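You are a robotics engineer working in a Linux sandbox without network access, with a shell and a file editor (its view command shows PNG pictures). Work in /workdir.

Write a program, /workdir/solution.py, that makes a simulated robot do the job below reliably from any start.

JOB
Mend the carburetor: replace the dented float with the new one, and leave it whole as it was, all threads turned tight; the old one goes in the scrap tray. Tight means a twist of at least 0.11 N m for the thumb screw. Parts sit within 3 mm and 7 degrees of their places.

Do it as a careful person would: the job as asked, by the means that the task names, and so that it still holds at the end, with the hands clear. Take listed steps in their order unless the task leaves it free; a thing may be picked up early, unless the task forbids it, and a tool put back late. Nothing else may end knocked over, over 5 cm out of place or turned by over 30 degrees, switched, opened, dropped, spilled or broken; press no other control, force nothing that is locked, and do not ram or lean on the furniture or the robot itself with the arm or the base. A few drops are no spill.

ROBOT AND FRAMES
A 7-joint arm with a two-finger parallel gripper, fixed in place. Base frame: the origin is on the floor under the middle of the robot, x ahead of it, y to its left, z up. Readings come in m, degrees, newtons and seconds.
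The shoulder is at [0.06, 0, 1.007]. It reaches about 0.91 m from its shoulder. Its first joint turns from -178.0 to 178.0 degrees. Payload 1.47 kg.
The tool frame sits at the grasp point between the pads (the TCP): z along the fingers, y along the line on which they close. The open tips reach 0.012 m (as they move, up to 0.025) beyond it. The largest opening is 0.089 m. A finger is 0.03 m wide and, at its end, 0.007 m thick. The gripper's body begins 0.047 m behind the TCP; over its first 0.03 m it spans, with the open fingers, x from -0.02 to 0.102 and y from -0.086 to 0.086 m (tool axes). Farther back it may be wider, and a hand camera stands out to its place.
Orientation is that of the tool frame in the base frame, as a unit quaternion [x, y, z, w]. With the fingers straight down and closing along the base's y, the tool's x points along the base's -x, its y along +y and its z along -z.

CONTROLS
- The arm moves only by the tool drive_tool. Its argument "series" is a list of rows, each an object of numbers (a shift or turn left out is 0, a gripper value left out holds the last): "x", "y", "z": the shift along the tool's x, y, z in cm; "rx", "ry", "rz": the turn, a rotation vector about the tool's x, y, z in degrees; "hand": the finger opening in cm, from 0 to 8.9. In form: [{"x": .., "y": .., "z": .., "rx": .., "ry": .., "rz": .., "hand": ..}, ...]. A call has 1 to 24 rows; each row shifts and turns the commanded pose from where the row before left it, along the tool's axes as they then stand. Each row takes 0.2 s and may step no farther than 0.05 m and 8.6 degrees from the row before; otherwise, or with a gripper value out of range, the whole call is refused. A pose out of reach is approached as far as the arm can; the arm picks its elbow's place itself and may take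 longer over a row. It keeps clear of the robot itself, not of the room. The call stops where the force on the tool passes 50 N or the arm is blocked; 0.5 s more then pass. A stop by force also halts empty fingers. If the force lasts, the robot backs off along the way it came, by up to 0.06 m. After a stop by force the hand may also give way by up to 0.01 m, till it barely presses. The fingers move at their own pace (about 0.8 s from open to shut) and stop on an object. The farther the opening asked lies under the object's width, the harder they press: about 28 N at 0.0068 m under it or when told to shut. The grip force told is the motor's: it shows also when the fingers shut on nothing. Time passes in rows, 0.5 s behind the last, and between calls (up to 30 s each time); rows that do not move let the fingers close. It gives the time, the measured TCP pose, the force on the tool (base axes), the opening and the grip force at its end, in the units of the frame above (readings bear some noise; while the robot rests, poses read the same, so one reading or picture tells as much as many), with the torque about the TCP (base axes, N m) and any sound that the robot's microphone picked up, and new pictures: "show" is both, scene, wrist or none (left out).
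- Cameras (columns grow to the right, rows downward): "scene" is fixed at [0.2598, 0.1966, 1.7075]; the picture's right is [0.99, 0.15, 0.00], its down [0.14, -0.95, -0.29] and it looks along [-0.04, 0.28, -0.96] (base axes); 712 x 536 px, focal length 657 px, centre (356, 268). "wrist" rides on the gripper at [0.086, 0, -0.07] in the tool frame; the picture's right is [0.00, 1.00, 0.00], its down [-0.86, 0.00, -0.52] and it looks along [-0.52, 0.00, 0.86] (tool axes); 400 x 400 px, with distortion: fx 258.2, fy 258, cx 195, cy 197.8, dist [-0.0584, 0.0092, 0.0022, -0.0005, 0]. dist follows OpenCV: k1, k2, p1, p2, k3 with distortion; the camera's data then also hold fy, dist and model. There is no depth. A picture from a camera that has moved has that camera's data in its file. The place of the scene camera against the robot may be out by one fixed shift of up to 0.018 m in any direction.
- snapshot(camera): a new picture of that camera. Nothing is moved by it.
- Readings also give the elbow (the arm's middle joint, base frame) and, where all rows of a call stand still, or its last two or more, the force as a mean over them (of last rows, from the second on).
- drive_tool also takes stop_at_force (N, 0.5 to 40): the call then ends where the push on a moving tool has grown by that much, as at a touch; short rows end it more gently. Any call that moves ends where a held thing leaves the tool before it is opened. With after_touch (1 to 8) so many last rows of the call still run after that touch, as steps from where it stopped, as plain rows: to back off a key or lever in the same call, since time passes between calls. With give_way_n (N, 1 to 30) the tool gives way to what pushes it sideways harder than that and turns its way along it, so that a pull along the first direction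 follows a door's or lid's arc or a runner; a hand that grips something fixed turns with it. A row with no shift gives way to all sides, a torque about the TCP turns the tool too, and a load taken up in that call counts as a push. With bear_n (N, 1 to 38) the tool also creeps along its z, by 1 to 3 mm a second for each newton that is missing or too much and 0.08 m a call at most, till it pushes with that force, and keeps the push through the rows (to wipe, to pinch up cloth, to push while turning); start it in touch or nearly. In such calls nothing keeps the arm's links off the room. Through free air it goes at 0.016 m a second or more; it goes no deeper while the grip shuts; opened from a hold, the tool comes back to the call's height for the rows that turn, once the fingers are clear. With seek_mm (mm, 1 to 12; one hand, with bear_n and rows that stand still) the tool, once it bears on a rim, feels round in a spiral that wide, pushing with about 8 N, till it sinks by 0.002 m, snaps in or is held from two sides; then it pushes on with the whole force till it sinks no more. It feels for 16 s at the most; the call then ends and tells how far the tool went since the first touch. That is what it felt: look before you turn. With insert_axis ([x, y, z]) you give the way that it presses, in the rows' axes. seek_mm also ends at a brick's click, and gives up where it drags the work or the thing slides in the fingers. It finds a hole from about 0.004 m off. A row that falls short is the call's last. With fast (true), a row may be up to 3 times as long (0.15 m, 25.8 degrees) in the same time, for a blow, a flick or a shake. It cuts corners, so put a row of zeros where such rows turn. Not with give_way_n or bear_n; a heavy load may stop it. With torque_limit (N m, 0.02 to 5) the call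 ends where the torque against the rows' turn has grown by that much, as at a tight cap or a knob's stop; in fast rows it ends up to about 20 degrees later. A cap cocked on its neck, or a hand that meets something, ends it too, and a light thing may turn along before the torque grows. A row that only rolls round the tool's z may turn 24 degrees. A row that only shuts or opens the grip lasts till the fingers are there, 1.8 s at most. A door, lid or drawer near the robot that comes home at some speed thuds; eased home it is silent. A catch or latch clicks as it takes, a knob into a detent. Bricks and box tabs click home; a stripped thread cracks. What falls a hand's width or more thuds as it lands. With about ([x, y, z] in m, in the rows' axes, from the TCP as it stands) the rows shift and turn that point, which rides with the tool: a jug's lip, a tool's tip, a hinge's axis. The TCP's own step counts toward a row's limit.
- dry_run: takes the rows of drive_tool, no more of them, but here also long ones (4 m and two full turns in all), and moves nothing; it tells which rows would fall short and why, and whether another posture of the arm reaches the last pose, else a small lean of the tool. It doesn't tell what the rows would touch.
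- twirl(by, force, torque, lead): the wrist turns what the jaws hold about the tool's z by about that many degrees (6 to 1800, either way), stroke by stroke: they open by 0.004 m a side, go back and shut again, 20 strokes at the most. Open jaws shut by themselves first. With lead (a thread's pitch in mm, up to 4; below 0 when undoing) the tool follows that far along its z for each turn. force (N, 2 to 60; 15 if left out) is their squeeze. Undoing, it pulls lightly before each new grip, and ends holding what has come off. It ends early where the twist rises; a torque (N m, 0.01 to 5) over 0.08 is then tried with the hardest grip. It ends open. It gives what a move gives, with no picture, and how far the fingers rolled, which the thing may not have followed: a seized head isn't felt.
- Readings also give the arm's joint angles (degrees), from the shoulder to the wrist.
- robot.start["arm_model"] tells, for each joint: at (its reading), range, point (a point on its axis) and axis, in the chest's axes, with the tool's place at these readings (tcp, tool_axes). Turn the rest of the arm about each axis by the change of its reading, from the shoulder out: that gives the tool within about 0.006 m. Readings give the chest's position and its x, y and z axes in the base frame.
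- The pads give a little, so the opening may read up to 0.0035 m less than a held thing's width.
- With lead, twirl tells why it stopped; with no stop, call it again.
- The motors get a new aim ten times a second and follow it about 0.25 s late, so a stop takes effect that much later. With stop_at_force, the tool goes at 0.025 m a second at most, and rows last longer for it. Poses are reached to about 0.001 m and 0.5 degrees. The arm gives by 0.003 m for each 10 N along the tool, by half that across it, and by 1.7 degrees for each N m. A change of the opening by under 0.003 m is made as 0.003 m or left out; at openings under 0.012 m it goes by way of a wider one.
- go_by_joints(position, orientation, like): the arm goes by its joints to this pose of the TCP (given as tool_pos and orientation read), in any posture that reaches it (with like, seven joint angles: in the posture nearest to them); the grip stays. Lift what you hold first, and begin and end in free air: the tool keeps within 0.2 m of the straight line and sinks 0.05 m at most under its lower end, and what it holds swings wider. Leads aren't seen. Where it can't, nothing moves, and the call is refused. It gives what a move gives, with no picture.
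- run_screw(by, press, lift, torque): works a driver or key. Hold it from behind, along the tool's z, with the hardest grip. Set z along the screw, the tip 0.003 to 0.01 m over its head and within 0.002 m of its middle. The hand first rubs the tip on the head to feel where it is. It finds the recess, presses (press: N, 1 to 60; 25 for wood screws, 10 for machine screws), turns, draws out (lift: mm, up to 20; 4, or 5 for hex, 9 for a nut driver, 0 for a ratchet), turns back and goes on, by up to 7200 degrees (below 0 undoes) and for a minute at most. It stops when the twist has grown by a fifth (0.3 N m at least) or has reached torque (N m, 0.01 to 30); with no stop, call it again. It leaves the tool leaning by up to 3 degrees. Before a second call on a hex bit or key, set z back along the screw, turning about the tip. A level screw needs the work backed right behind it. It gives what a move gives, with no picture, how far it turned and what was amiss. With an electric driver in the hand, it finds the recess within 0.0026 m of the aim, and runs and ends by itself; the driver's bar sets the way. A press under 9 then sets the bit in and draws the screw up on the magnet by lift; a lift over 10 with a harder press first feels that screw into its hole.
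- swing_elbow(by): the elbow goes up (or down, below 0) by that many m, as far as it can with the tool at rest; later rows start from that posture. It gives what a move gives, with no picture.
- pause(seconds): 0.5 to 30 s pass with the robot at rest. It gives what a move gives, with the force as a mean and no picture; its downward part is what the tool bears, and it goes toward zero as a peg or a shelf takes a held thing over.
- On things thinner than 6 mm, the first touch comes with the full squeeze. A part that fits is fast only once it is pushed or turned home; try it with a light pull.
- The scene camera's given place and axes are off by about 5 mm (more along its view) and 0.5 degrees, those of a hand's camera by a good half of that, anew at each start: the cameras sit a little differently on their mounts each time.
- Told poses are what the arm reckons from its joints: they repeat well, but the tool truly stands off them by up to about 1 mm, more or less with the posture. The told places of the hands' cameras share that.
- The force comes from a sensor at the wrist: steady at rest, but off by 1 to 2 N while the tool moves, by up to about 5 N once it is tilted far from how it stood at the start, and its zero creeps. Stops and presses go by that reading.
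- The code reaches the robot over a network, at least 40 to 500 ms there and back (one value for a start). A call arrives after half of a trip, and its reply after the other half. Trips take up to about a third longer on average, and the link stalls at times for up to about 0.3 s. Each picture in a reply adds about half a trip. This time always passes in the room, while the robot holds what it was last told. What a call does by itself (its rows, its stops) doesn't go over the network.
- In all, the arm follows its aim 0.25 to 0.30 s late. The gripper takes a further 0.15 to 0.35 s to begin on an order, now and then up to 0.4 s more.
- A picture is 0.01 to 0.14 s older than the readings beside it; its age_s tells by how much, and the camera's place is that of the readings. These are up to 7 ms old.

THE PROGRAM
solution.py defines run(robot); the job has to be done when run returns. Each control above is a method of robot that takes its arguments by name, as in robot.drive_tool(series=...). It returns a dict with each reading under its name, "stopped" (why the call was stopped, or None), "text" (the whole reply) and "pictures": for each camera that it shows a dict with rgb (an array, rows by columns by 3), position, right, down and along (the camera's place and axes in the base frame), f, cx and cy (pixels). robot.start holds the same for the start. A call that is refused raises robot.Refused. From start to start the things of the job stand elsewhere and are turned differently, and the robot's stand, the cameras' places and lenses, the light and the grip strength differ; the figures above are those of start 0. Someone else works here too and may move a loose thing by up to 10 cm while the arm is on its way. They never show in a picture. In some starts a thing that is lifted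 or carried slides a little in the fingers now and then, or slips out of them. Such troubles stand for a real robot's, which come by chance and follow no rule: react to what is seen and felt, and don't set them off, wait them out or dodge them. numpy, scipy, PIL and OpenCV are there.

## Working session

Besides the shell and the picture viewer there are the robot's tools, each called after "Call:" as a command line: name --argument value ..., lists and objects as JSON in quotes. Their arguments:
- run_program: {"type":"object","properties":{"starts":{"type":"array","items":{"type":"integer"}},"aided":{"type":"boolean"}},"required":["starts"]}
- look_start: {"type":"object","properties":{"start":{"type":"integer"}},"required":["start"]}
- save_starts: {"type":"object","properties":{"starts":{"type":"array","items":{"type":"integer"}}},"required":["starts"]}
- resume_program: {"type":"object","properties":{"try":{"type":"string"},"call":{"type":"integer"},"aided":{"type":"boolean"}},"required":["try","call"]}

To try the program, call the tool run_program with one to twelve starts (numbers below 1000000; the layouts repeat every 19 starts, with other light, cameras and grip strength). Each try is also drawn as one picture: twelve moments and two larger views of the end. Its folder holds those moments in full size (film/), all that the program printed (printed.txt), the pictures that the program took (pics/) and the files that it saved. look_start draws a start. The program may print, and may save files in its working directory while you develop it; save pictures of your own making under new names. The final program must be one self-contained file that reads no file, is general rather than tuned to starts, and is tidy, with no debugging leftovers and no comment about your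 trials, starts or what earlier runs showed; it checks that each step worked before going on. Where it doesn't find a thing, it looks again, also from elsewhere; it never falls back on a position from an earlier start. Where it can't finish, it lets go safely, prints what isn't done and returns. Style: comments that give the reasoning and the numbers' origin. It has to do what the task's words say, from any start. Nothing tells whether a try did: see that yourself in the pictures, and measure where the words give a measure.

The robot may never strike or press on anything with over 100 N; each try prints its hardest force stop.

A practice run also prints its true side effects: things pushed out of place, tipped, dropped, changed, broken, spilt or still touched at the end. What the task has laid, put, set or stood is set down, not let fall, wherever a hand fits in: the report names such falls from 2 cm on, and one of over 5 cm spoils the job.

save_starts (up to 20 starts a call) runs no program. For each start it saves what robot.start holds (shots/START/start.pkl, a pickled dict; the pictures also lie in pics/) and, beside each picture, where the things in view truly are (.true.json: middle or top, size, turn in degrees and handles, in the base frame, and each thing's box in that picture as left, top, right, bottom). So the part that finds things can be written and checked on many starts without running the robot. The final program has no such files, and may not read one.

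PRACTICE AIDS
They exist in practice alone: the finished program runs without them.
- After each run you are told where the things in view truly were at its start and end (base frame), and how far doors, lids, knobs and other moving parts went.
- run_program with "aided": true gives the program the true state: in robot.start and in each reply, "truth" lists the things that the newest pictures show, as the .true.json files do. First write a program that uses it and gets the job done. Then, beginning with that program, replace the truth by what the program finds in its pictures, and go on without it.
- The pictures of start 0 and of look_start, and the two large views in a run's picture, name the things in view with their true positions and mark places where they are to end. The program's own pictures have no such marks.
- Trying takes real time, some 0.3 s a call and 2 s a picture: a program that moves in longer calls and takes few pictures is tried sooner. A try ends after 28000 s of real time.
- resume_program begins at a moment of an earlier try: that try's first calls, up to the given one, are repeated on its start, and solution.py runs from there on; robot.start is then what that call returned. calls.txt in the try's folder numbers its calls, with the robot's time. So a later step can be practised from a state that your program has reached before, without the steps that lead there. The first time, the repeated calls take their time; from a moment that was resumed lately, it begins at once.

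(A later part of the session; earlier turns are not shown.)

```bash
cd /workdir; cat src/00_head.py src/10_geometry.py src/20_parts.py src/40_arm.py
```

```text
"""Replaces the dented float of a carburetor with a new one.

The hand camera is calibrated on the carburetor itself, and every part is placed by fitting its shape to the edges in
pictures. One routine, Handler.bring, moves each part: it finds it, picks a grip for which the hand has room at both
ends, sets it down by touch, and looks whether it is in place. After any mishap (a part moved, slid or dropped) it
starts over from wherever the part then is.
"""
import itertools
from collections import namedtuple
from contextlib import suppress
from dataclasses import dataclass
from functools import cached_property, lru_cache

import cv2
import numpy as np
from scipy.fft import fft2, ifft2
from scipy.ndimage import gaussian_filter
from scipy.optimize import least_squares
from scipy.sparse.csgraph import dijkstra
from scipy.spatial import ConvexHull
from scipy.spatial.transform import Rotation

MM = 0.001
UP = np.array([0.0, 0.0, 1.0])


class Trouble(Exception):
    """A step did not work; the caller looks again and tries anew."""


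class Missed(Trouble):
    """The part was not got hold of."""


class Cramped(Trouble):
    """In its present grip the part cannot be put where it should go."""


class Stuck(Trouble):
    """The part does not go down into its place."""


class OutOfReach(Trouble):
    """The arm cannot take the hand where it should go."""


class Lost(Trouble):
    """A thing was not found anywhere."""


# --------------------------------------------------------------------------
# Poses (4 x 4 matrices, metres and degrees)
# --------------------------------------------------------------------------

def pose(x=0.0, y=0.0, z=0.0, yaw=0.0, pitch=0.0, roll=0.0):
    return frame(Rotation.from_euler("ZYX", [yaw, pitch, roll], degrees=True).as_matrix(), [x, y, z])


def frame(axes, origin):
    T = np.eye(4)
    T[:3, :3], T[:3, 3] = axes, origin
    return T


def inverse(T):
    return frame(T[:3, :3].T, -T[:3, :3].T @ T[:3, 3])


def place(T, points):
    return np.asarray(points, float) @ T[:3, :3].T + T[:3, 3]


def shifted(T, by):
    return frame(T[:3, :3], T[:3, 3] + by)


def at_height(T, z):
    return shifted(T, (z - T[2, 3]) * UP)


def at_height_all(points, z):
    return points * (1, 1, 0) + z * UP


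def turn_matrix(rotation_vector):
    return Rotation.from_rotvec(rotation_vector).as_matrix()


def turn_vector(axes):
    return Rotation.from_matrix(axes).as_rotvec()


def unit(vector):
    return vector / np.linalg.norm(vector)


def rounded(matrix):
    """A key under which nearly equal matrices meet."""
    return tuple(np.round(100 * matrix).astype(int).flat)


def wrap(angle):
    return (angle + 180.0) % 360.0 - 180.0


def bearing(v):
    return np.degrees(np.arctan2(v[1], v[0]))


def turn_about(axis, start, end):
    """The angle from one direction to another, both square to the axis."""
    return np.degrees(np.arctan2(np.cross(start, end) @ axis, start @ end))


def corner(a, b, opposite):
    """A triangle's angle between the sides a and b."""
    return np.degrees(np.arccos((a * a + b * b - opposite * opposite) / (2 * a * b)))


def lean(T):
    """Angle between a part's z and the vertical."""
    return np.degrees(np.arccos(np.clip(T[2, 2], -1.0, 1.0)))


def apart(A, B):
    """Distance and angle between two poses."""
    return np.linalg.norm(A[:3, 3] - B[:3, 3]), np.degrees(np.linalg.norm(turn_vector(A[:3, :3].T @ B[:3, :3])))


def between(A, B, share):
    return frame(A[:3, :3] @ turn_matrix(share * turn_vector(A[:3, :3].T @ B[:3, :3])),
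                 A[:3, 3] + share * (B[:3, 3] - A[:3, 3]))


def turned_up(direction):
    """The smallest turn that makes a direction point up."""
    axis = np.cross(direction, UP)
    angle = np.arctan2(np.linalg.norm(axis), np.dot(direction, UP))
    axis = axis / np.linalg.norm(axis) if np.linalg.norm(axis) > 1e-9 else np.array([1.0, 0.0, 0.0])
    return frame(turn_matrix(axis * angle), np.zeros(3))


def hand_down(position, side, tilt=0.0):
    """Fingers down, the camera towards the bearing `side`. A tilt of 31 degrees makes it look straight down."""
    return pose(*position, yaw=side, roll=180.0) @ pose(pitch=tilt)


# --------------------------------------------------------------------------
# Shapes. Sizes are in mm, measured on the parts in rectified pictures and by touch.
# --------------------------------------------------------------------------

def outline(half_x, half_y, radius, z, x=0.0, y=0.0, steps=6):
    """Corners of a rounded rectangle (or a circle), anticlockwise."""
    corners = []
    for k, (sx, sy) in enumerate([(1, 1), (-1, 1), (-1, -1), (1, -1)]):
        a = np.radians(90 * k + np.linspace(1, 89, steps))
        corners.append(np.c_[x + sx * (half_x - radius) + radius * np.cos(a),
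                             y + sy * (half_y - radius) + radius * np.sin(a), np.full(steps, z)])
    return np.vstack(corners) * MM


def circle(radius, z, x=0.0, y=0.0):
    return outline(radius, radius, radius, z, x, y)


def prism(half_x, half_y, radius, z0, z1, x=0.0, y=0.0, bevel=0.0):
    """An upright prism with rounded corners; `bevel` rounds its upper and lower edges."""
    rings = []
    for a in np.radians([0, 30, 60, 90] if bevel else [0]):
        inset, drop = bevel * (1 - np.cos(a)), bevel * (1 - np.sin(a))
        rings += [outline(half_x - inset, half_y - inset, radius - inset, z, x, y) for z in (z0 + drop, z1 - drop)]
    return np.vstack(rings)


def cylinder(radius, z0, z1, x=0.0, y=0.0):
    return prism(radius, radius, radius, z0, z1, x, y)


def box(x0, x1, y0, y1, z0, z1):
    return np.array(list(itertools.product((x0, x1), (y0, y1), (z0, z1)))) * MM


class Solid:
    """A convex body. `cue` names the colour measure that is high inside its silhouette; without one it only hides."""

    def __init__(self, points, cue=None):
        self.points, self.cue = points, cue
        self.faces = np.unique(ConvexHull(points).equations.round(6), axis=0)

    def hides(self, eye, points, slack):
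        """Which sight lines from the eye to the points run through the body, grown by `slack`."""
        normals, offsets = self.faces[:, :3], self.faces[:, 3] - slack
        start, rate = normals @ eye + offsets, (points - eye) @ normals.T
        share = -start / np.where(np.abs(rate) < 1e-9, 1e-9, rate)
        enter = np.where(rate < 0, share, 0.0).max(axis=1)
        leave = np.where(rate >= 0, share, 1.0).min(axis=1)
        return enter < np.minimum(leave, 1.0)

    def distance(self, points):
        """Distance to the farthest face plane: negative inside, never more than the true distance outside."""
        return (points @ self.faces[:, :3].T + self.faces[:, 3]).max(axis=1)


@dataclass(eq=False)
class Shape:
    name: str
    solids: list
    rims: list = ()         # level closed curves, each with the cue that is high inside it
    cue: str = None         # the colour by which it is searched for
    ups: list = (UP,)       # its own directions that can point up when it lies still, the handiest first
    pinches: list = ()      # places between two parallel faces: middle (mm), closing line, width (mm), dislike
    turns: int = 1          # it looks the same this many times in a turn about its z
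    drab: bool = False      # its colour is too near the bench's or the floor's to search by

    @cached_property
    def points(self):
        return np.vstack([solid.points for solid in self.solids])

    @cached_property
    def inner(self):
        """Points well inside its two main bodies, where its colour is sampled."""
        return np.vstack([share * solid.points + (1 - share) * solid.points.mean(axis=0)
                          for solid in self.solids[:2] for share in (0.4, 0.8)])

    def bottom(self, T):
        return place(T, self.points)[:, 2].min()

    def stood(self, T, level):
        """The pose T, raised or lowered until the shape touches that level."""
        return shifted(T, (level - self.bottom(T)) * UP)

    def settled(self, T):
        """How it would lie when let go in the pose T: the index in `ups`, the pose, and how far it has to tip."""
        tips = [(lean(S @ inverse(turned_up(up))), k, S) for k, up in enumerate(self.ups) for S in self.alike(T)]
        tip, k, S = min(tips, key=lambda option: option[0])
        return k, frame(turned_up(S[:3, :3] @ self.ups[k])[:3, :3] @ S[:3, :3], T[:3, 3]), tip

    def alike(self, T):
        return [T @ pose(yaw=360.0 * k / self.turns) for k in range(self.turns)]


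X, Y, Z = np.eye(3)

# The carburetor's frame: origin in the middle of the body's top face, x along the two screws, y towards the barrels.
BENCH_Z = -115 * MM
SCREW_HOLES = [(50, -40), (-50, -40)]
DOWELS = [(50, 10), (-50, 48)]
BOWL_RIM = np.array([(40, 0, 0), (-40, 0, 0), (-40, -16, 0), (-47.5, -16, 0), (-47.5, -32, 0), (-40, -32, 0),
                     (-40, -51.7, 0), (40, -51.7, 0), (40, -32, 0), (47.5, -32, 0), (47.5, -16, 0), (40, -16, 0)]) * MM

BODY = Shape("carburetor body",
             [Solid(prism(59.2, 59.2, 9, -12, -0.2), "any")] + [Solid(cylinder(3, 0, 6, *d)) for d in DOWELS],
             [(BOWL_RIM, "dark")] + [(circle(18, 0, x, 31), "dark") for x in (-20, 20)]
             + [(circle(2.8, 0, *h), "dark") for h in SCREW_HOLES], cue="olive")

# The air horn is the bowl's lid: a plate with a throat, by which it is carried, and a dome with a vent.
HORN = Shape("air horn",
             [Solid(prism(60, 60, 8, 0, 6.3, bevel=2), "any"), Solid(prism(42, 24, 9.6, 6, 36.7, 0, 31), "any"),
              Solid(prism(19, 14, 5, 6, 21, 0, -24)), Solid(cylinder(3, 21, 27, 0, -24))],
             [(outline(38, 20, 7, 36.7, 0, 31), "any")] + [(circle(3.5, 6, *h), "dark") for h in SCREW_HOLES + DOWELS],
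             cue="olive", pinches=[((0, 31, 24.5), Y, 48, 0)], drab=True)

# A screw's origin is the middle of its knurled head, so that it is the same in a grip whichever way it points.
SCREW = Shape("thumb screw",
              [Solid(cylinder(9.8, -6, 6), "red"), Solid(cylinder(6.5, -12, -6), "red"),
               Solid(cylinder(2.4, -26, -12), "red")],
              cue="red", ups=(X, -Z), turns=24,
              pinches=[((0, 0, 0), Y, 20, 0), ((0, 0, -3), Y, 20, 15), ((0, 0, -10), Z, 32.5, 40)])
# Heights of the head's middle: tight and standing on its thread's start (over the body), parked (over the bench).
SCREW_TIGHT_Z, SCREW_START_Z, SCREW_PARKED_Z = 18 * MM, 24.5 * MM, 30 * MM
SCREW_PITCH = 1 * MM
# Half as much again as the 0.11 N m that the job asks for, as a margin for the torque sensor's noise.
TIGHT = 0.17

# The baffle is a bar with a knob; its origin is the middle of the knob.
BAFFLE = Shape("baffle",
               [Solid(box(-46.4, 46.4, -7, 7, -12, -8), "any"), Solid(box(-10.9, 10.9, -7, 7, -8, 8), "any")],
               [(outline(46.4, 7, 0.2, -8), "pale"), (outline(10.9, 7, 0.2, 8), "pale")],
               cue="pale", ups=(Z, Y, -Z), turns=2,
               pinches=[((0, 0, 2), X, 22, 0), ((0, 0, -2), Y, 14, 0), ((0, 0, -2), Z, 20, 20),
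                        ((34, 0, -10), Z, 4, 60)])
BAFFLE_HOME = pose(0, -24 * MM, 6.6 * MM)


def float_shape(name, cue, edges):
    """A float's origin is the middle of its body; its hinge pin lies towards +y, above the middle."""
    return Shape(name, [Solid(prism(20.8, 13.8, 5, -10.3, 10.3, bevel=3.6), edges),
                        Solid(box(-7, 7, 14, 24.3, 2, 3.4), edges),
                        Solid(cylinder(1.3, -18.3, 18.3, 2.7, 25.6)[:, ::-1], "pale")],
                 cue=cue, ups=(Z, Y, -Z, X, -X),
                 pinches=[((0, 3, 0), X, 42, 0), ((0, 0, 0), Z, 20.5, 0), ((0, 6.5, 0), Y, 40.7, 60)])


NEW_FLOAT = float_shape("new float", "brass", "brass")
OLD_FLOAT = float_shape("dented float", "brown", "any")
FLOAT_HOME = pose(0, -33.6 * MM, -19.2 * MM)

# The block for the screws and the tray have their origins on the bench.
BLOCK_HOLES = [(22, 0), (-22, 0)]
BLOCK = Shape("screw block", [Solid(prism(40, 20, 4, 0, 17.8))],
              [(outline(40, 20, 4, 18), "light")] + [(circle(3.2, 18, *h), "dark") for h in BLOCK_HOLES],
              cue="pine", turns=2, drab=True)
TRAY_FLOOR = 4 * MM
TRAY = Shape("scrap tray", [Solid(prism(64.5, 49.5, 9, 0, 26.5), "any")], cue="yellow", turns=2)


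def fingertip_reach(opening):
    """How far the tips stand beyond the TCP: the fingers swing on an arc (touched on a bench)."""
    return np.interp(opening, np.array([0, 15, 28, 40, 55, 70, 89]) * MM,
                     np.array([24.3, 25.2, 25.0, 24.2, 22.2, 18.6, 12.3]) * MM)


def hand_boxes(opening):
    """The hand in the tool frame, from pictures and by touch: its fingers, their links, and what lies behind them."""
    tip, gap = fingertip_reach(opening) / MM, opening / MM / 2
    finger = [box(-15, 15, gap, gap + 7, tip - 8, tip), box(-15, 15, gap, gap + 14, tip - 36, tip - 8)]
    links = [box(-17, 17, gap, gap + 30, tip - 50, tip - 36), box(-19, 19, gap, gap + 42, -95, tip - 50)]
    # Palm, knuckles, camera, a lug opposite the camera, and the round wrist, which widens farther back.
    body = [box(-22, 22, -55, 55, -140, -47), box(-8, 8, -57 - 0.66 * gap, 57 + 0.66 * gap, -95, tip - 62),
            box(42, 104, -24, 24, -125, -47), box(-54, -22, -26, 26, -140, -83)]
    body += [box(-x, x, -y, y, back, front) * (wider, wider, 1) for x, y in ((43, 15), (36, 27), (27, 36), (15, 43))
             for back, front, wider in ((-140, -80, 1.0), (-260, -140, 1.25))]
    return [b * (1, s, 1) for b in finger for s in (1, -1)], [b * (1, s, 1) for b in links for s in (1, -1)], body
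# --------------------------------------------------------------------------
# The arm
# --------------------------------------------------------------------------

# The hand camera in the tool frame, from the robot's data sheet.
CAMERA_AT, CAMERA_LOOKS = np.array([0.086, 0.0, -0.07]), np.array([-0.517, 0.0, 0.856])
WIDE_OPEN, REACH = 0.088, 0.91
# The last joint ends 175 degrees to either side of "camera away from the robot"; this leaves it a reserve.
MAX_TWIST = 162.0
# From the arm model: the links' lengths, by how many degrees they are cranked, and the wrist's place behind the TCP.
UPPER_ARM, FOREARM, CRANKS = 0.298, 0.351, (10.2, 12.7)
WRIST_BACK, WRIST_ASIDE = 0.247, 0.076


def camera_side(tool):
    """The bearing towards which the camera stands; taken from the closing line, so that a tilt does not change it."""
    return bearing(tool[:3, 1]) + 90.0


def looking_at(point, side, tilt, distance):
    """The tool pose that has a point in the middle of the hand camera's picture."""
    tool = hand_down(point, side, tilt)
    return shifted(tool, -tool[:3, :3] @ (CAMERA_AT + distance * CAMERA_LOOKS))


class Arm:
    """Moves the tool to poses in the base frame, and takes pictures."""

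    def __init__(self, robot):
        self.robot, start = robot, robot.start
        self.shoulder = start["chest position"] + np.array(start["arm_model"]["point"][0]) @ start["chest axes"]
        self.wood, self.correction = {}, np.eye(4)
        self.held_width = None
        self.note(start)

    def note(self, reply, aim=None):
        """Takes in a reply. `aim` is the commanded pose, from which the next rows count."""
        self.reply, self.opening, self.force = reply, reply["grip_width"], np.array(reply["contact_force"])
        self.tool = frame(Rotation.from_quat(reply["orientation"]).as_matrix(), reply["tool_pos"])
        # Each move ends about 0.5 mm off its aim, at random. Counting from the measured pose would add that error
        # to the next move's, so the measurement only nudges the reckoned aim.
        self.aim = self.tool if aim is None or reply["stopped"] else between(aim, self.tool, 0.25)
        # The pads give by up to 3.5 mm; an opening far below that means that they hold nothing.
        if self.held_width and ("left the tool" in (reply["stopped"] or "") or self.opening < self.held_width - 6 * MM):
            self.held_width = None
            raise Trouble("it slipped out of the fingers")

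    def azimuth(self, point):
        return bearing(point - self.shoulder)

    def twist(self, tool):
        """How far the camera is turned from the side facing away from the robot: about minus the last joint's angle."""
        twist = wrap(camera_side(tool) - self.azimuth(tool[:3, 3]))
        if abs(wrap(camera_side(tool) - camera_side(self.aim))) > 3:
            return twist
        # With the elbow swung aside, the hand as it stands may be wound up past 180 degrees.
        wound = -self.reply["joint angles"][6]
        return wound + wrap(twist - wound)

    def wrist_radius(self, tool):
        """How far the wrist would be from the robot's middle."""
        return np.hypot(*(place(tool, (0, 0, -WRIST_BACK)) - self.shoulder)[:2])

    def posture(self, tool):
        """The joint angles of the plain posture at a pose (elbow up, the arm in one plane); None if it has none."""
        along, hub = tool[:3, 2], place(tool, (0, 0, -WRIST_BACK)) - self.shoulder
        forearm = hub * (1, 1, 0)
        # The wrist stands off the tool's axis towards the elbow, whose place depends on it in turn.
        for _ in range(4):
            wrist = hub - WRIST_ASIDE * unit(forearm - (forearm @ along) * along)
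            outward, span = unit(wrist * (1, 1, 0)), np.linalg.norm(wrist)
            if not 0.15 < span < UPPER_ARM + FOREARM - 0.005:
                return None
            slope = np.degrees(np.arccos(wrist[2] / span))
            upper = slope - corner(UPPER_ARM, span, FOREARM) - CRANKS[0]
            lower = slope + corner(FOREARM, span, UPPER_ARM) + CRANKS[1]
            forearm = np.sin(np.radians(lower)) * outward + np.cos(np.radians(lower)) * UP
        hinge = unit(np.cross(forearm, along))
        return np.array([bearing(outward), upper, 0.0, lower - upper, turn_about(forearm, np.cross(UP, outward), hinge),
                         turn_about(hinge, forearm, along), turn_about(along, hinge, -tool[:3, 1])])

    def strain(self, tool):
        """How bad a pose is for the wrist; infinite near a joint's end. Almost straight, it spins as the hand moves."""
        joints = self.posture(tool)
        if joints is None or abs(joints[4]) > 150 or not 8 < joints[5] < 165 or abs(joints[6]) > 170:
            return np.inf
        return 4 * max(25 - joints[5], 0) + max(abs(joints[4]) - 90, 0)

    def wound_up(self):
        """Whether the elbow or the wrist has drifted far from the plain posture, as they do over many moves."""
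        plain = self.posture(self.tool)
        return plain is not None and np.abs(self.reply["joint angles"] - plain)[[2, 4]].max() > 50

    def path(self, start, goal, step=0.04, turn=8.0):
        """Poses along a straight line, at most `turn` degrees apart, turning the way that spares the last joint."""
        swing = (self.twist(goal) - self.twist(start)
                 + wrap(self.azimuth(goal[:3, 3]) - self.azimuth(start[:3, 3])))
        unswung = frame(pose(yaw=-swing)[:3, :3] @ goal[:3, :3], goal[:3, 3])
        length, angle = apart(start, unswung)
        count = int(max(length / step, (abs(swing) + angle) / turn)) + 1
        poses = [(between(start, unswung, k / count), swing * k / count) for k in range(1, count + 1)]
        return [frame(pose(yaw=yaw)[:3, :3] @ T[:3, :3], T[:3, 3]) for T, yaw in poses]

    def rows(self, poses):
        steps = [inverse(a) @ b for a, b in zip([self.aim] + poses, poses)]
        return [dict(zip(("x", "y", "z", "rx", "ry", "rz"),
                         np.r_[100 * step[:3, 3], np.degrees(turn_vector(step[:3, :3]))].tolist())) for step in steps]

    def reaches(self, poses):
        """Whether the arm could go from pose to pose without meeting itself or the end of a joint."""
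        if max(np.linalg.norm(T[:3, 3] - self.shoulder) for T in poses) > REACH:
            return False
        way = [T for ends in zip([self.aim] + poses, poses) for T in self.path(*ends, step=0.5, turn=75)]
        return "would fall short" not in self.robot.dry_run(series=self.rows(way))

    def follow(self, poses, opening=None, **options):
        """Drives through the poses, a row for each. Returns whether a touch (stop_at_force) ended the move."""
        for first in range(0, len(poses), 24):
            part = poses[first:first + 24]
            rows = self.rows(part)
            if opening is not None:
                rows[0]["hand"] = float(100 * opening)
            self.note(self.robot.drive_tool(series=rows, **options), part[-1])
            if "as much as was asked" in (self.reply["stopped"] or ""):
                return True
            # A row that falls short ends the call without a word, so the arrival is checked.
            length, angle = apart(self.tool, part[-1])
            if self.reply["stopped"] or length > 6 * MM or angle > 3:
                self.aim = self.tool
                raise Trouble("the arm met something") if self.reply["stopped"] else OutOfReach("the arm fell short")
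        return False

    def move(self, goal, step=0.04, opening=None):
        self.follow(self.path(self.aim, goal, step), opening)

    def feel(self, goal, force=4.0, creep=0.0):
        """Moves at 20 mm/s, the last `creep` metres at 6 mm/s, and stops at a touch; returns whether there was one.

        A stop comes 0.25 s late and the arm gives 0.3 mm per newton, so these speeds add about 17 and 5 N."""
        length = apart(self.aim, goal)[0]
        slow_from = between(self.aim, goal, 1 - min(creep / (length + 1e-9), 1.0))
        poses = self.path(self.aim, slow_from, 4 * MM) if length > creep else []
        poses += self.path(slow_from, goal, 1.2 * MM) if creep else []
        return self.follow(poses, stop_at_force=force)

    def seek(self, radius):
        """Feels round on a rim, pushing lightly, until the held part sinks in."""
        down = (-UP @ self.tool[:3, :3]).tolist()
        self.note(self.robot.drive_tool(series=[{"x": 0.0}] * 2, bear_n=8, seek_mm=radius / MM, insert_axis=down))
        # A search that is given up leaves the arm's aim out on its spiral; an absolute order puts that right.
        self.go_by_joints(self.tool, self.reply["joint angles"])

    def open(self, opening):
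        self.held_width = None
        if abs(opening - self.opening) > 2 * MM:
            self.note(self.robot.drive_tool(series=[{"hand": float(100 * opening)}]), self.aim)

    def shut(self):
        self.note(self.robot.drive_tool(series=[{"hand": 0.0}]), self.aim)

    def twirl(self, turns, pitch, **options):
        """Turns what the fingers hold along its thread. Returns the turns made and why it stopped early, if it did."""
        self.held_width = None
        self.note(self.robot.twirl(by=360.0 * turns, lead=float(np.sign(turns) * pitch / MM), force=30, **options))
        return self.reply["fingers rolled"] / 360.0, self.reply["stopped"] or ""

    def go_by_joints(self, goal, joints):
        turn = Rotation.from_matrix(goal[:3, :3]).as_quat().tolist()
        with suppress(self.robot.Refused):
            self.note(self.robot.go_by_joints(position=goal[:3, 3].tolist(), orientation=turn,
                                              like=[float(angle) for angle in joints]))

    def unfold(self, goal):
        """Goes by the joints to a pose in the plain posture; in a straight line if that is refused."""
        plain = self.posture(goal)
        if plain is not None:
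            self.go_by_joints(goal, plain)
        self.move(goal)

    def picture(self, camera="wrist"):
        """Taken after a row of rest: it is older than the pose told with it, so the arm must have stopped swaying."""
        self.note(self.robot.drive_tool(series=[{"x": 0.0}], show=camera), self.aim)
        return self.reply["pictures"][camera]

    def view_of(self, picture, camera="wrist", tool=None):
        wood = self.wood[camera] if camera in self.wood else bench_colour([picture])
        if camera == "scene":
            return View(picture, wood, camera_pose(picture))
        return View(picture, wood, camera_pose(picture) @ self.correction, self.tool if tool is None else tool,
                    self.opening)

    def look(self, camera="wrist"):
        return self.view_of(self.picture(camera), camera)
```

```bash
cd /workdir; cat src/50_room.py src/60_finding.py
```

```text
# --------------------------------------------------------------------------
# Room for the hand
# --------------------------------------------------------------------------

class Thing:
    """A shape, the pose in which it was last seen, and whether it is believed to be there still."""

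    def __init__(self, shape, T=None):
        self.shape, self.pose, self.known = shape, T, T is not None
        self.tight, self.missed_at = False, np.full(3, np.inf)

    def solids(self):
        return [Solid(place(self.pose, solid.points), solid.cue) for solid in self.shape.solids]

    def middle(self):
        points = place(self.pose, self.shape.points)
        return (points.min(axis=0) + points.max(axis=0)) / 2


def surface(corners, spacing):
    """Points on the faces of a box."""
    low, high = corners.min(axis=0), corners.max(axis=0)
    grid = np.array(np.meshgrid(*[np.linspace(a, b, int((b - a) / spacing) + 2) for a, b in zip(low, high)]))
    points = grid.reshape(3, -1).T
    return points[(np.isclose(points, low) | np.isclose(points, high)).any(axis=1)]


@lru_cache(maxsize=None)
def hand_points(millimetres, fingers_only=False):
    """Points on the hand at an opening. Its body, whose sizes are less well known, is taken 3 mm larger."""
    fingers, links, body = hand_boxes(millimetres * MM)
    upper = links + [corners + 3 * MM * np.sign(corners - corners.mean(axis=0)) for corners in body]
    return np.vstack([surface(corners, 3.5 * MM) for corners in fingers]
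                     + [surface(corners, 8 * MM) for corners in upper if not fingers_only])


@lru_cache(maxsize=None)
def part_points(shape):
    return np.vstack([surface(solid.points, 4 * MM) if len(solid.points) == 8 else np.vstack(
        [(solid.points - solid.points.mean(axis=0)) * (share, share, 1) + solid.points.mean(axis=0)
         for share in (1.0, 0.8, 0.6, 0.4, 0.2)]) for solid in shape.solids])


# A grip is the tool's pose in the part's frame, the part's width there, and how much it is disliked.
Grip = namedtuple("Grip", "tool width cost")


@lru_cache(maxsize=None)
def grips(shape, askew):
    """All ways to pinch a shape, 15 degrees apart, in which the fingers meet it with their pads alone.

    In grips that are askew the closing fingers first turn the part, so it is not known exactly how they hold it."""
    found = []
    for (middle, line, width, dislike), sign, angle in itertools.product(shape.pinches, (1, -1), range(0, 360, 15)):
        closing = sign * line
        along = turn_matrix(np.radians(angle) * closing) @ np.roll(line, 1)
        square = frame(np.column_stack([np.cross(closing, along), closing, along]), np.array(middle) * MM)
        fingers = np.vstack([hand_points(int(width) + gap, True) for gap in (8 if askew else 3, 12)])
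        # The tips reach `depth` mm past the pinch's middle, which lies `aside` mm off the pads' middle.
        ways = [(0, skew) for skew in (-15, 15, -30, 30)] if askew else [(aside, 0) for aside in (0, -4, 4, -8, 8)]
        for depth, (aside, skew) in itertools.product((8, 5, 3), ways):
            tool = square @ pose(-aside * MM, 0, depth * MM - fingertip_reach(width * MM), yaw=skew)
            points = place(tool, fingers)
            if min(solid.distance(points).min() for solid in shape.solids) > 0.5 * MM:
                found.append(Grip(tool, width * MM, dislike + 0.7 * (8 - depth) ** 2 + 2.5 * abs(aside) + abs(skew)))
    return found


class Bench:
    """A map of the bench around the carburetor, in the carburetor's frame: what is bare, and how high things stand."""

    # The work area reaches SIDE to either side. On the left the bench ends at a wall, which has the bench's colour.
    HALF, CELL, SIDE, WALL = 0.5, 1 * MM, 0.335, -0.405
    # What the carburetor has below its top face: base plate, flange, throttle lever, fuel inlet with nut, four bolts.
    FITTINGS = [box(-85, 85, -50, 88, -115, -107), box(-62, 62, -6, 68, -80, -64), box(-76, -59, 10, 52, -75, -24),
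                box(17, 24, -87, -59, -26, -18), box(11, 30, -67, -59, -31, -12),
                *(cylinder(7.5, -107, -103, x, y) for x in (-74, 74) for y in (-40, 78))]
    # The body in convex pieces that leave the bowl and its notches open; they hide things from the camera.
    BULK = [box(-59, 59, -59, 59, -45, -31.5), box(-59, 59, 1, 59, -45, -1), box(-59, 59, -59, -52.7, -45, -1),
            box(-59, -41, -59, 59, -45, -7), box(41, 59, -59, 59, -45, -7), box(-45, 45, 10, 50, -115, -45),
            FITTINGS[1]]

    def __init__(self, carburetor, views):
        self.frame, self.z = carburetor, carburetor[2, 3] + BENCH_Z
        self.local = inverse(carburetor)
        self.bulk = [Solid(place(carburetor, corners)) for corners in self.BULK]
        size = int(2 * self.HALF / self.CELL)

        # The bench's colour on a 4 mm grid: the median over the views that show each place.
        steps = (np.arange(size // 4) * 4 + 2) * self.CELL - self.HALF
        x, y = np.meshgrid(steps, steps)
        ground = place(carburetor, np.dstack([x, y, np.full_like(x, BENCH_Z)]))
        colours = []
        for view in views:
            hidden = ~view.shows(ground.reshape(-1, 3), self.bulk).reshape(x.shape)
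            colours.append(np.ma.array(view.read(cv2.blur(view.channels, (3, 3)), view.project(ground)),
                                       mask=np.dstack([hidden] * 3)))
        colour = np.ma.median(np.ma.array(colours), axis=0)
        r, g, b = np.moveaxis(colour.filled(0.0), 2, 0)

        # The floor is only a little less red than the bench, so the front edge is found as a long straight step
        # in redness: over 0.04 there, under 0.02 along the grain.
        redness = np.ma.log((colour[..., 0] + 0.1) / (colour[..., 1] + 0.1))[:, np.abs(steps) < 0.25]
        step = np.ma.median(redness[3:] - redness[:-3], axis=1).filled(1.0)
        self.front = steps[1:-2][(step > 0.032) & (steps[1:-2] < -0.1)].max(initial=-self.HALF)
        bare = (tint(r, g, b) < 0.3) & (g > 0.2) & (y > self.front + 0.005)
        bare = cv2.morphologyEx(bare.astype(np.uint8), cv2.MORPH_CLOSE, np.ones((3, 3)))
        self.bare = cv2.resize(bare, (size, size), interpolation=cv2.INTER_NEAREST)

        self.fixed = np.full((size, size), self.z, np.float32)
        # A large white patch behind the carburetor is the leaflet on its stand, 0.27 m tall. It leans away, rising
        # less than 2 mm for each mm behind its foot.
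        paper = ((b > 1.35 * r) & (g > 0.9) & (y > 0.1)).astype(np.uint8)
        for contour in cv2.findContours(paper, cv2.RETR_EXTERNAL, cv2.CHAIN_APPROX_SIMPLE)[0]:
            if cv2.contourArea(contour) * (4 * self.CELL) ** 2 > 0.003:
                self.stamp(self.fixed, at_height_all(ground[contour[:, 0, 1], contour[:, 0, 0]], self.z + 0.27), 5)
        np.minimum(self.fixed, self.z + 2 * self.CELL * np.cumsum(self.fixed > self.z + 0.1, axis=0), out=self.fixed)
        # Whatever stands beyond the work area's sides is taken to be as tall as the ignition leads there.
        across = np.arange(size) * self.CELL - self.HALF
        self.fixed[(self.bare == 0) & (np.abs(across) > self.SIDE)] = self.z + 0.23
        self.fixed[:, across < self.WALL] = self.z + 2.0
        for corners in self.FITTINGS + [box(-59.2, 59.2, -59.2, 59.2, -12, -0.2)]:
            self.stamp(self.fixed, place(carburetor, corners), 2)
        for dowel in BODY.solids[1:]:
            self.stamp(self.fixed, place(carburetor, dowel.points), 1)
        # The bowl, less 1 mm all round; its floor is 30.5 mm down.
        cv2.fillPoly(self.fixed, [self.cells(place(carburetor, box(-38.4, 38.4, -50.4, -1, 0, 0)[[0, 2, 6, 4]]))],
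                     float(carburetor[2, 3] - 30.5 * MM))
        self.furnish([])

    def cells(self, points):
        cells = np.round((place(self.local, points)[:, :2] + self.HALF) / self.CELL)
        return np.clip(cells, 0, 2 * self.HALF / self.CELL - 1).astype(np.int32)

    def stamp(self, heights, points, margin):
        """Raises the map to the points' top over their outline, widened by `margin` cells."""
        hull = cv2.convexHull(self.cells(points))
        low, high = np.maximum(hull.min(axis=(0, 1)) - margin, 0), hull.max(axis=(0, 1)) + margin + 1
        patch = heights[low[1]:high[1], low[0]:high[0]]
        mask = np.zeros(patch.shape, np.uint8)
        cv2.fillConvexPoly(mask, hull - low, 1)
        cv2.polylines(mask, [hull - low], True, 1, 2 * margin)
        np.maximum(patch, points[:, 2].max(), out=patch, where=mask > 0)

    def furnish(self, things):
        self.heights = self.fixed.copy()
        for thing in things:
            if thing.shape is TRAY:
                rim = place(thing.pose, outline(63, 48, 9, 28))
                self.stamp(self.heights, at_height_all(rim, self.z + TRAY_FLOOR), 0)
                for ends in zip(rim, np.roll(rim, 1, axis=0)):
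                    self.stamp(self.heights, np.array(ends), 5)
            else:
                for solid in thing.shape.solids:
                    self.stamp(self.heights, place(thing.pose, solid.points), 2)
        # Fast moves have no fine force stop. They keep 10 mm from all sides, since the arm cuts corners, and stay
        # over the tallest loose thing (37 mm) everywhere, since somebody may have moved it.
        self.padded = np.maximum(cv2.dilate(self.heights, np.ones((21, 21))), self.z + 37 * MM)

    def clearance(self, points, fast=False):
        """How far the points could be lowered before one meets something; below 0 they are in something."""
        column, row = self.cells(points).T
        return (points[:, 2] - (self.padded if fast else self.heights)[row, column]).min()

    def has_room(self, tool, millimetres):
        """Whether the hand, opened that far, stands 1.5 mm clear. The bench alone is much quicker to test."""
        points = hand_points(millimetres)
        return ((points @ tool[2, :3]).min() + tool[2, 3] > self.z + 1.5 * MM
                and self.clearance(place(tool, points)) > 1.5 * MM)

    def covers(self, point):
        """Whether a point lies over the part of the bench that things can have got to."""
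        x, y, _ = place(self.local, point)
        return abs(x) < self.SIDE + 0.05 and self.front - 0.02 < y < 0.35

    def ways_out(self, point, level):
        """Shifts that take a thing resting at a level farther into the open, each with the room that it gains."""
        tall = (self.heights > level + 8 * MM).astype(np.uint8)
        room = (cv2.distanceTransform(1 - tall, cv2.DIST_L2, 5) - cv2.distanceTransform(tall, cv2.DIST_L2, 5)) * MM
        # It stays 8 mm from any drop, and 60 mm from the bench's edge.
        floor, lengths, ways = cv2.erode(self.heights, np.ones((21, 21))), np.arange(0, 0.12, 0.005), []
        for heading in range(0, 360, 15):
            shifts = lengths[:, None] * pose(yaw=heading)[:3, 0]
            column, row = self.cells(point + shifts).T
            gains = np.minimum(room[row, column], 0.06) - room[row[0], column[0]]
            safe = (floor[row, column] > level - 0.025) & (place(self.local, point + shifts)[:, 1] > self.front + 0.06)
            worth = (gains - 0.2 * lengths) * np.cumprod((gains > -3 * MM) & safe | (lengths < 0.01))
            if worth.max() > 3 * MM:
                ways.append((shifts[worth.argmax()], worth.max()))
        return ways

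    def shun(self, point, radius):
        cv2.circle(self.bare, self.cells(point[None])[0].tolist(), int(radius / self.CELL), 0, -1)

    def free_spots(self, half_size, count=6):
        """Bare places for a thing, best first: with room for the hand around it, but not far from the carburetor."""
        free = (self.bare > 0) & (self.heights < self.z + 1 * MM)
        room = cv2.distanceTransform(np.pad(free, 1).astype(np.uint8), cv2.DIST_C, 3)[1:-1:5, 1:-1:5] * self.CELL
        x, y = np.meshgrid(*[np.arange(len(room)) * 5 * self.CELL - self.HALF] * 2)
        # Up to 45 mm of room all round is worth having: an open finger needs that much. The arm's links pass
        # over what lies behind the carburetor, and the leaflet stands there, so the front is preferred.
        cost = np.hypot(x, y) + 0.3 * np.maximum(y, 0) - 4 * np.minimum(room - half_size, 0.045)
        cost[(room < half_size + 6 * MM) | (np.abs(x) > self.SIDE - half_size - 0.02)] = np.inf
        spots = []
        while len(spots) < count and np.isfinite(cost.min()):
            at = np.unravel_index(cost.argmin(), cost.shape)
            spots.append(place(self.frame, (x[at], y[at], BENCH_Z)))
            cost[np.hypot(x - x[at], y - y[at]) < 0.05] = np.inf
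        return spots
# --------------------------------------------------------------------------
# Finding things
# --------------------------------------------------------------------------

def spot_carburetor(view):
    """The carburetor's rough pose from its two red screws, or None.

    Their heads are 100 mm apart, which gives the distance. That puts the small ones drawn on the leaflet far
    below any bench."""
    fits, (_, areas, middles) = [], view.red_patches
    for pair in map(list, itertools.permutations(range(1, len(areas)), 2)):
        rays = view.on_level(middles[pair], view.eye[2] - 1.0) - view.eye
        heads = view.eye + rays * 0.1 / np.linalg.norm(rays[0] - rays[1])
        discs = areas[pair] * view.pixel_size(heads.mean(axis=0)) ** 2 / (np.pi * 0.01 ** 2)
        if 0.6 < heads[0, 2] < 1.1 and 0.5 < discs.min() and discs.max() < 2.2:
            T = pose(*heads.mean(axis=0), yaw=bearing(heads[0] - heads[1])) @ pose(0, 40 * MM, -22 * MM)
            fits.append(fit(HORN, T, [view], np.array([0.01, 0.01, 0.01, 1e-4, 1e-4, 0.1]), reaches=(4, 3, 2.5)))
    best = max(fits, key=merit, default=None)
    return best.pose if best and merit(best) > 0.45 else None


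def merit(found):
    """A fit's support, discounted where less than half of the thing is in sight or its colour is missing or spills."""
    return found.support * min(2 * found.seen, 1.0) * min(4 * found.colour, 1.0) * max(1 - 4 * found.spill, 0.1)


class Workplace:
    """What is known of the bench and of the things on it, and the looks that keep this up to date."""

    # Below this merit a fit is taken to have missed its thing; true fits reach 0.6 to 1, false ones 0.2 to 0.4.
    FOUND = 0.5

    def __init__(self, arm):
        self.arm, self.bench = arm, None
        self.body, self.horn, self.block, self.tray = Thing(BODY), Thing(HORN), Thing(BLOCK), Thing(TRAY)
        self.baffle, self.old_float, self.new_float = Thing(BAFFLE), Thing(OLD_FLOAT), Thing(NEW_FLOAT)
        self.screws = [Thing(SCREW), Thing(SCREW)]
        self.things = [self.horn, self.block, self.tray, self.baffle, self.old_float, self.new_float] + self.screws
        # The thing in the fingers, and its pose in the tool frame.
        self.held, self.in_hand = None, None

    def find_carburetor(self):
        """Brings the hand over the carburetor and returns its rough pose."""
        arm, pictures = self.arm, self.arm.robot.start["pictures"]
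< truncated lines 254-312 >
...n self.others(thing)
                if other.shape.bottom(other.pose) < self.bench.z + 2 * MM]
        return [other for gap, other in sorted(gaps, key=lambda pair: pair[0]) if gap < 25 * MM]

    def blockers(self, thing):
        """What can hide a thing. The tray is too low and open for that."""
        solids = [solid for other in self.others(thing, self.tray) if other.known for solid in other.solids()]
        if self.held not in (None, thing):
            solids += Thing(self.held.shape, self.arm.tool @ self.in_hand).solids()
        return solids + ([] if thing is self.body else self.bench.bulk)

    def clearance(self, tool, opening=None):
        """How far the hand, with what it holds, could sink from a pose and still be free to move fast."""
        points = hand_points(int(round((self.arm.opening if opening is None else opening) / (4 * MM))) * 4)
        if self.held:
            points = np.vstack([points, place(self.in_hand, part_points(self.held.shape))])
        return self.bench.clearance(place(tool, points), fast=True)

    def above(self, tool, margin=0.015):
        """The pose, raised as far as it takes to be clear of everything."""
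        self.bench.furnish(self.others())
        return shifted(tool, max(margin - self.clearance(tool), 0.0) * UP)

    def finger_room(self, opening):
        """The least clearance that the hand has while its fingers swing to an opening."""
        self.bench.furnish(self.others())
        return min(self.clearance(self.arm.aim, width) for width in np.linspace(self.arm.opening, opening, 5))

    def set_fingers(self, opening):
        """Sets the empty fingers, after rising as far as it takes for them to catch on nothing."""
        room = self.finger_room(opening)
        if room < 5 * MM:
            self.arm.feel(shifted(self.arm.aim, (0.008 - room) * UP), force=14)
        self.arm.open(opening)

    def resting(self):
        """A pose high over the carburetor, far from the wall and the leaflet."""
        point = place(self.bench.frame, (0, -0.02, 0.2))
        return hand_down(point, self.arm.azimuth(point))

    def route(self, goal):
        """The legs of a way through free air: up, across and down, but no higher than it takes to pass 10 mm clear."""
        self.bench.furnish(self.others())
        level = min(self.arm.aim[2, 3], goal[2, 3])
        while True:
            ends = [at_height(T, max(T[2, 3], level)) for T in (self.arm.aim, goal)]
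            room = min(self.clearance(T) for T in self.arm.path(*ends, 0.012))
            if room > 0.01:
                return ends + [goal]
            level += max(0.012 - room, 0.005)

    def go(self, legs):
        for leg in legs:
            length, angle = apart(self.arm.aim, leg)
            if length > 1 * MM or angle > 1:
                self.arm.move(leg, step=0.025 if self.held else 0.04)

    def unwind(self):
        """Restores the plain posture if need be. That may swing the hand 0.2 m aside, so it is done in the open."""
        arm, rest = self.arm, self.resting()
        for goal in (frame(arm.aim[:3, :3], rest[:3, 3]), rest):
            if arm.wound_up():
                with suppress(OutOfReach):
                    self.go(self.route(goal))
                with suppress(OutOfReach):
                    if apart(arm.aim, rest)[0] < 0.06:
                        arm.unfold(rest)

    def travel(self, goal):
        """Goes to a pose in free air. With a thing in the fingers the arm is unwound only if it has to be."""
        if not self.held or not self.arm.reaches(self.route(goal)):
            self.unwind()
        legs = self.route(goal)
        if not self.arm.reaches(legs):
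            raise OutOfReach("the arm cannot get there")
        self.go(legs)

    def look_at(self, point, twist=0, tilt=25, distance=0.2):
        """A view of a point, from as near that side and distance as there is room and the arm reaches."""
        self.bench.furnish(self.others())
        side = np.copysign(1, twist)
        # Twist, tilt, and how far the whole view leans back towards the robot, which serves for far points.
        for twist, tilt, back in [(twist, tilt, 0), (twist, 0, 0), (twist + 40 * side, 0, 0), (50 * side, -15, 0),
                                  (twist, tilt, 20), (twist, tilt, 35)]:
            pivot = pose(*point, yaw=self.arm.azimuth(point), pitch=-back)
            for farther in np.arange(0, 0.25, 0.02):
                tool = pivot @ looking_at(np.zeros(3), twist, 0 if self.held else tilt, distance + farther)
                if self.clearance(tool) > 0.015:
                    break
            with suppress(OutOfReach):
                self.travel(self.above(tool))
                # Wide open, the fingers hide the least.
                if not self.held and self.finger_room(WIDE_OPEN) > 0.012:
                    self.arm.open(WIDE_OPEN)
                return self.arm.look()
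        raise OutOfReach("the arm cannot bring the camera there")

    def refit(self, thing, views, freedom=LYING):
        """Updates a thing's pose from views of the place where it should be; returns whether it is there."""
        found = fit(thing.shape, thing.pose, views, freedom, blockers=self.blockers(thing))
        thing.known = merit(found) > self.FOUND
        if thing.known:
            thing.pose = found.pose
        return thing.known

    def confirm(self, thing, view):
        """Makes sure from one close view that nobody has moved a thing.

        This view shares the arm's error in this posture, but is surer of nothing else than the earlier views from
        several sides were; so the pose is moved halfway."""
        found = fit(thing.shape, thing.pose, [view], reaches=(5, 4, 3, 2.5), blockers=self.blockers(thing))
        if merit(found) < 0.3 or apart(found.pose, thing.pose)[0] > 4 * MM:
            # If it was missed in this very place before, and then found there, it is only hard to see from here.
            if np.linalg.norm(thing.pose[:3, 3] - thing.missed_at) > 3 * MM:
                thing.known, thing.missed_at = False, thing.pose[:3, 3]
                raise Trouble(f"the {thing.shape.name} is not where it was")
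        elif merit(found) > 0.6:
            halfway = between(thing.pose, found.pose, 0.5)
            thing.pose = frame(thing.pose[:3, :3], halfway[:3, 3]) if thing.shape is SCREW else halfway

    def screw_places(self):
        """The poses in which a screw stands in a hole: tight, on its thread's start, or in the block."""
        holes = [(self.body, hole, z) for hole in SCREW_HOLES for z in (SCREW_TIGHT_Z, SCREW_START_Z)]
        holes += [(self.block, hole, SCREW_PARKED_Z) for hole in BLOCK_HOLES if self.block.pose is not None]
        return [holder.pose @ pose(*np.array(hole) * MM, z) for holder, hole, z in holes]

    def search(self, thing, view, level, ups, count=3):
        """Fits of a thing anywhere in a view, best first, but for those that are some other thing's picture."""
        shape, blockers = thing.shape, self.blockers(thing)
        # The screws look like each other, and pieces of the air horn and the tray like a brass float.
        alike = (HORN, TRAY) if thing is self.new_float else (shape,)
        taken = [solid for other in self.others(thing) if other.known and other.shape in alike
                 for solid in other.solids()]

        def mistaken(T):
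            sight = view.eye + 2 * (T[None, :3, 3] - view.eye)
            return any(solid.hides(view.eye, sight, 1 * MM)[0] for solid in taken)

        starts = [T for up in ups for T in candidates(shape, view, level, up, count, blockers)]
        starts += ([] if thing.pose is None else [thing.pose]) + (self.screw_places() if shape is SCREW else [])
        fits = [fit(shape, T, [view], reaches=(6, 4, 2.5), blockers=blockers) for T in starts if not mistaken(T)]
        return sorted((found for found in fits if not mistaken(found.pose)), key=merit, reverse=True)

    def recognise(self, thing, point, views):
        """The best fit of a thing near a point, whichever way up and at whatever height it lies."""
        shape, blockers, eye = thing.shape, self.blockers(thing), views[0].eye
        fits = []
        for up in list(shape.ups) + ([Z] if shape is SCREW else []):
            level = point[2] - np.ptp(place(turned_up(up), shape.points)[:, 2]) / 2
            for rough in self.search(thing, views[0], max(level, self.bench.z), [up], 2)[:3]:
                # One view gives the sight line to it; the others tell how far along that line it is.
                ray = rough.pose[:3, 3] - eye
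                lifts = self.bench.z + np.arange(0, 0.15, 0.006) - shape.bottom(rough.pose)
                tries = [shifted(rough.pose, ray * lift / ray[2]) for lift in lifts]
                for T in (rough.pose, tries[0], max(tries, key=lambda T: colour_seen(shape, T, views))):
                    fits.append(fit(shape, T, views, LEVEL, blockers=blockers))
        # Upside down and a little raised, a float looks much the same; so resting on the bench counts for a fit.
        best = max((found for found in fits if merit(found) > 0.15), default=None,
                   key=lambda found: merit(found) + 0.1 * (abs(shape.bottom(found.pose) - self.bench.z) < 2 * MM))
        return self.refine(thing, best.pose, views) if best else NO_FIT

    def refine(self, thing, T, views, expected=()):
        """Fits a thing as resting flat where it should or could; as raised or leaning if the views clearly say so."""
        shape, blockers = thing.shape, self.blockers(thing)
        if not shape.pinches:
            return fit(shape, shape.stood(T, self.bench.z), views, blockers=blockers)
        free = fit(shape, T, views, LEVEL, blockers=blockers)

        def near(poses):
            gaps = [(S - free.pose)[:3, 3] for S in poses]
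            return [S for S, gap in zip(poses, gaps) if np.hypot(*gap[:2]) < 5 * MM and abs(gap[2]) < 10 * MM]

        holes = near(self.screw_places()) if shape is SCREW and lean(T) < 20 else []
        rests = holes or near([*expected, shape.stood(free.pose, self.bench.z)])
        best = max([NO_FIT] + [fit(shape, S, views, blockers=blockers) for S in rests], key=merit)
        best = free if merit(free) > merit(best) + 0.1 else best
        # A hole holds a screw upright, and too little of it shows there to measure a lean.
        if holes and merit(best) > self.FOUND:
            return best
        starts = [free.pose] + (self.leanings(shape, free.pose, views, blockers) if merit(best) < 0.8 else [])
        leaning = max((fit(shape, S, views, LOOSE, blockers=blockers) for S in starts), key=merit)
        return leaning if merit(leaning) > max(merit(free), merit(best)) + 0.1 else best

    @staticmethod
    def leanings(shape, T, views, blockers):
        """First guesses at how a thing leans. A screw may point any way; its red tells which are worth a fit."""
        if shape is SCREW:
            poses = [pose(*T[:3, 3], yaw=yaw, pitch=pitch) for pitch in (30, 60, 90, 120) for yaw in range(0, 360, 20)]
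            return sorted(poses, key=lambda S: red_spill(S, views, blockers))[:8]
        return [frame(turn_matrix(np.radians(tip) * axis) @ T[:3, :3], T[:3, 3])
                for tip in (20, -20, 40, -40) for axis in pose(yaw=bearing(T[:3, 0]))[:3, :2].T]

    def hints(self, thing):
        """Points at which a thing may be: where it was last, then what views of the whole bench suggest."""
        if thing.pose is not None:
            yield thing.middle()
        last = self.bench.frame[:3, 3] if thing.pose is None else thing.pose[:3, 3]
        looks = [(last, 0, 28)] + [(place(self.bench.frame, (x, y, 0)), twist, tilt) for x, y, twist, tilt in [
            (0, -0.04, 0, 28), (0.17, -0.05, 0, 28), (-0.17, -0.05, 0, 28), (0, 0.1, 0, 10), (0.1, 0, 110, 0),
            (-0.1, 0, -110, 0), (0.27, 0.08, 0, 28), (-0.27, 0.08, 0, 28)]]
        # A part that has been dropped can also lie in the bowl or on top of the carburetor.
        levels = [self.bench.z] + [self.bench.frame[2, 3] + z for z in (-0.01, 0.012) if thing.shape.pinches]
        for point, twist, tilt in looks:
            try:
                view = self.look_at(np.r_[point[:2], self.bench.z], twist, tilt, 0.38)
            except OutOfReach:
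                continue
            fits = [found for level in levels for found in self.search(thing, view, level, thing.shape.ups[:2])]
            offered = []
            for found in sorted(fits, key=merit, reverse=True):
                pixel = view.project(found.pose[:3, 3])
                new = all(np.linalg.norm(pixel - p) > 15 for p in offered)
                if merit(found) > 0.35 and new and len(offered) < 2 and self.bench.covers(found.pose[:3, 3]):
                    offered.append(pixel)
                    yield Thing(thing.shape, found.pose).middle()

    def open_sides(self, thing, point, distance):
        """Twists and tilts for looks at a point: from above and from the sides, the unobstructed ones first."""
        blockers = self.blockers(thing)

        def hidden(side):
            eye = place(looking_at(point, self.arm.azimuth(point) + side[0], side[1], distance), CAMERA_AT)
            return any(solid.hides(eye, point[None], 8 * MM)[0] for solid in blockers)

        return sorted([(0, 25), (75, 5), (-75, 5), (0, 0), (130, 5), (-130, 5), (40, 0), (-40, 0)], key=hidden)

    def inspect(self, thing, point):
        """Looks for a thing near a point, and from three sides if there is a sign of it; returns the best fit."""
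        distance = 0.19 + np.ptp(thing.shape.points, axis=0).max() / 2
        first = self.open_sides(thing, point, distance)[0]
        views = [self.look_at(point, *first, distance)]
        glimpse = self.search(thing, views[0], max(point[2] - 0.01, self.bench.z), thing.shape.ups[:2], 2)
        if not glimpse or merit(glimpse[0]) < 0.3:
            return NO_FIT
        point = Thing(thing.shape, glimpse[0].pose).middle()
        for side in self.open_sides(thing, point, distance):
            with suppress(OutOfReach):
                views += [self.look_at(point, *side, distance)] if side != first and len(views) < 3 else []
        return self.recognise(thing, point, views) if len(views) > 1 else NO_FIT

    def locate(self, thing):
        """Finds out where a thing is and how it lies, looking farther afield until it is found."""
        thing.known, best = False, NO_FIT
        for point in self.hints(thing):
            with suppress(OutOfReach):
                best = max(best, self.inspect(thing, point), key=merit)
            # Straight rims match other edges by chance, so more is asked of them before the search ends early.
            if merit(best) > (0.75 if thing.shape.rims else self.FOUND):
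                break
        if merit(best) < self.FOUND:
            raise Lost(f"the {thing.shape.name} was not found")
        thing.pose, thing.known = best.pose, True
```

```bash
cd /workdir; sed -n 40,112p src/60_finding.py
```

```text
        self.held, self.in_hand = None, None

    def find_carburetor(self):
        """Brings the hand over the carburetor and returns its rough pose."""
        arm, pictures = self.arm, self.arm.robot.start["pictures"]
        scene = arm.view_of(pictures["scene"], "scene")
        seen = [spot_carburetor(view) for view in (scene, arm.view_of(pictures["wrist"]))]
        points = [T[:3, 3] for T in seen if T is not None]
        # Failing that, the hand looks where the fixed camera looks, and to either side of it.
        watched = scene.on_level([scene.centre], arm.shoulder[2] - 0.2)[0]
        points += [place(pose(*arm.shoulder, yaw=arm.azimuth(watched) + turn), (0.42, 0, -0.17))
                   for turn in (0, -25, 25, -50)]
        arm.move(at_height(arm.aim, max(arm.aim[2, 3], points[0][2] + 0.3)), opening=WIDE_OPEN)
        for _ in range(len(points)):
            point = points.pop(0)
            arm.unfold(looking_at(point, arm.azimuth(point), 20, 0.4))
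            T = spot_carburetor(arm.look())
            if T is not None:
                return T
            # The arm may have been in the fixed camera's way before.
            T = spot_carburetor(arm.look("scene"))
            if T is not None and np.linalg.norm(T[:3, 3] - point) > 0.05:
                points.insert(0, T[:3, 3])
        raise Trouble("the carburetor was not found")

    def survey(self):
        """Looks at the carburetor from all sides: that calibrates the hand camera, places the parts, maps the bench."""
        arm = self.arm
        rough = self.find_carburetor()
        middle, shots = place(rough, (0, 0, 15 * MM)), []
        # Twist, tilt and distance. The hand stays 50 mm over the throat and short of the leaflet.
        for twist, tilt, distance in [(0, 25, 0.35), (0, 0, 0.23), (70, 0, 0.2), (70, 25, 0.25), (135, 10, 0.21),
                                      (0, 25, 0.23), (-70, 25, 0.2), (-70, 0, 0.25), (-135, 10, 0.21)]:
            arm.move(looking_at(middle, arm.azimuth(middle) + twist, tilt, distance))
            shots.append((arm.picture(), "wrist", arm.tool))
        arm.wood["wrist"] = bench_colour([shot[0] for shot in shots])
        arm.correction = calibrate([arm.view_of(*shot) for shot in shots])
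        views = [arm.view_of(*shot) for shot in shots]

        heads = [Solid(place(rough, cylinder(10, 6, 24, *hole))) for hole in SCREW_HOLES]
        found = fit(HORN, rough, views[1:], LEVEL, reaches=(12, 8, 6, 4, 3, 2.5), blockers=heads)
        if merit(found) < self.FOUND:
            raise Trouble("the carburetor does not look as it should")
        self.body.pose = self.horn.pose = found.pose
        self.body.known = self.horn.known = True
        self.bench = Bench(found.pose, views)
        for screw, hole in zip(self.screws, SCREW_HOLES):
            screw.pose = found.pose @ pose(*np.array(hole) * MM, SCREW_TIGHT_Z)
            screw.known = True
        # The baffle is still hidden, but its knob stands 15 mm up into the air horn, which must be lifted over it.
        self.baffle.pose = found.pose @ BAFFLE_HOME
        # These only need rough places for now; each is looked at closely when its turn comes.
        for thing in (self.tray, self.block, self.new_float):
            fits = self.search(thing, views[0], self.bench.z, thing.shape.ups[:1])
            if fits and merit(fits[0]) > 0.35:
                thing.pose = fits[0].pose

    def others(self, *apart_from):
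        return [t for t in self.things if t.pose is not None and t is not self.held and t not in apart_from]

    def neighbours(self, thing):
        """The things on the bench that stand nearer to a thing than an open finger is thick, nearest first."""
        points = place(thing.pose, part_points(thing.shape))
        gaps = [(min(solid.distance(points).min() for solid in other.solids()), other) for other in self.others(thing)
                if other.shape.bottom(other.pose) < self.bench.z + 2 * MM]
        return [other for gap, other in sorted(gaps, key=lambda pair: pair[0]) if gap < 25 * MM]

    def blockers(self, thing):
        """What can hide a thing. The tray is too low and open for that."""
        solids = [solid for other in self.others(thing, self.tray) if other.known for solid in other.solids()]
        if self.held not in (None, thing):
            solids += Thing(self.held.shape, self.arm.tool @ self.in_hand).solids()
        return solids + ([] if thing is self.body else self.bench.bulk)
```

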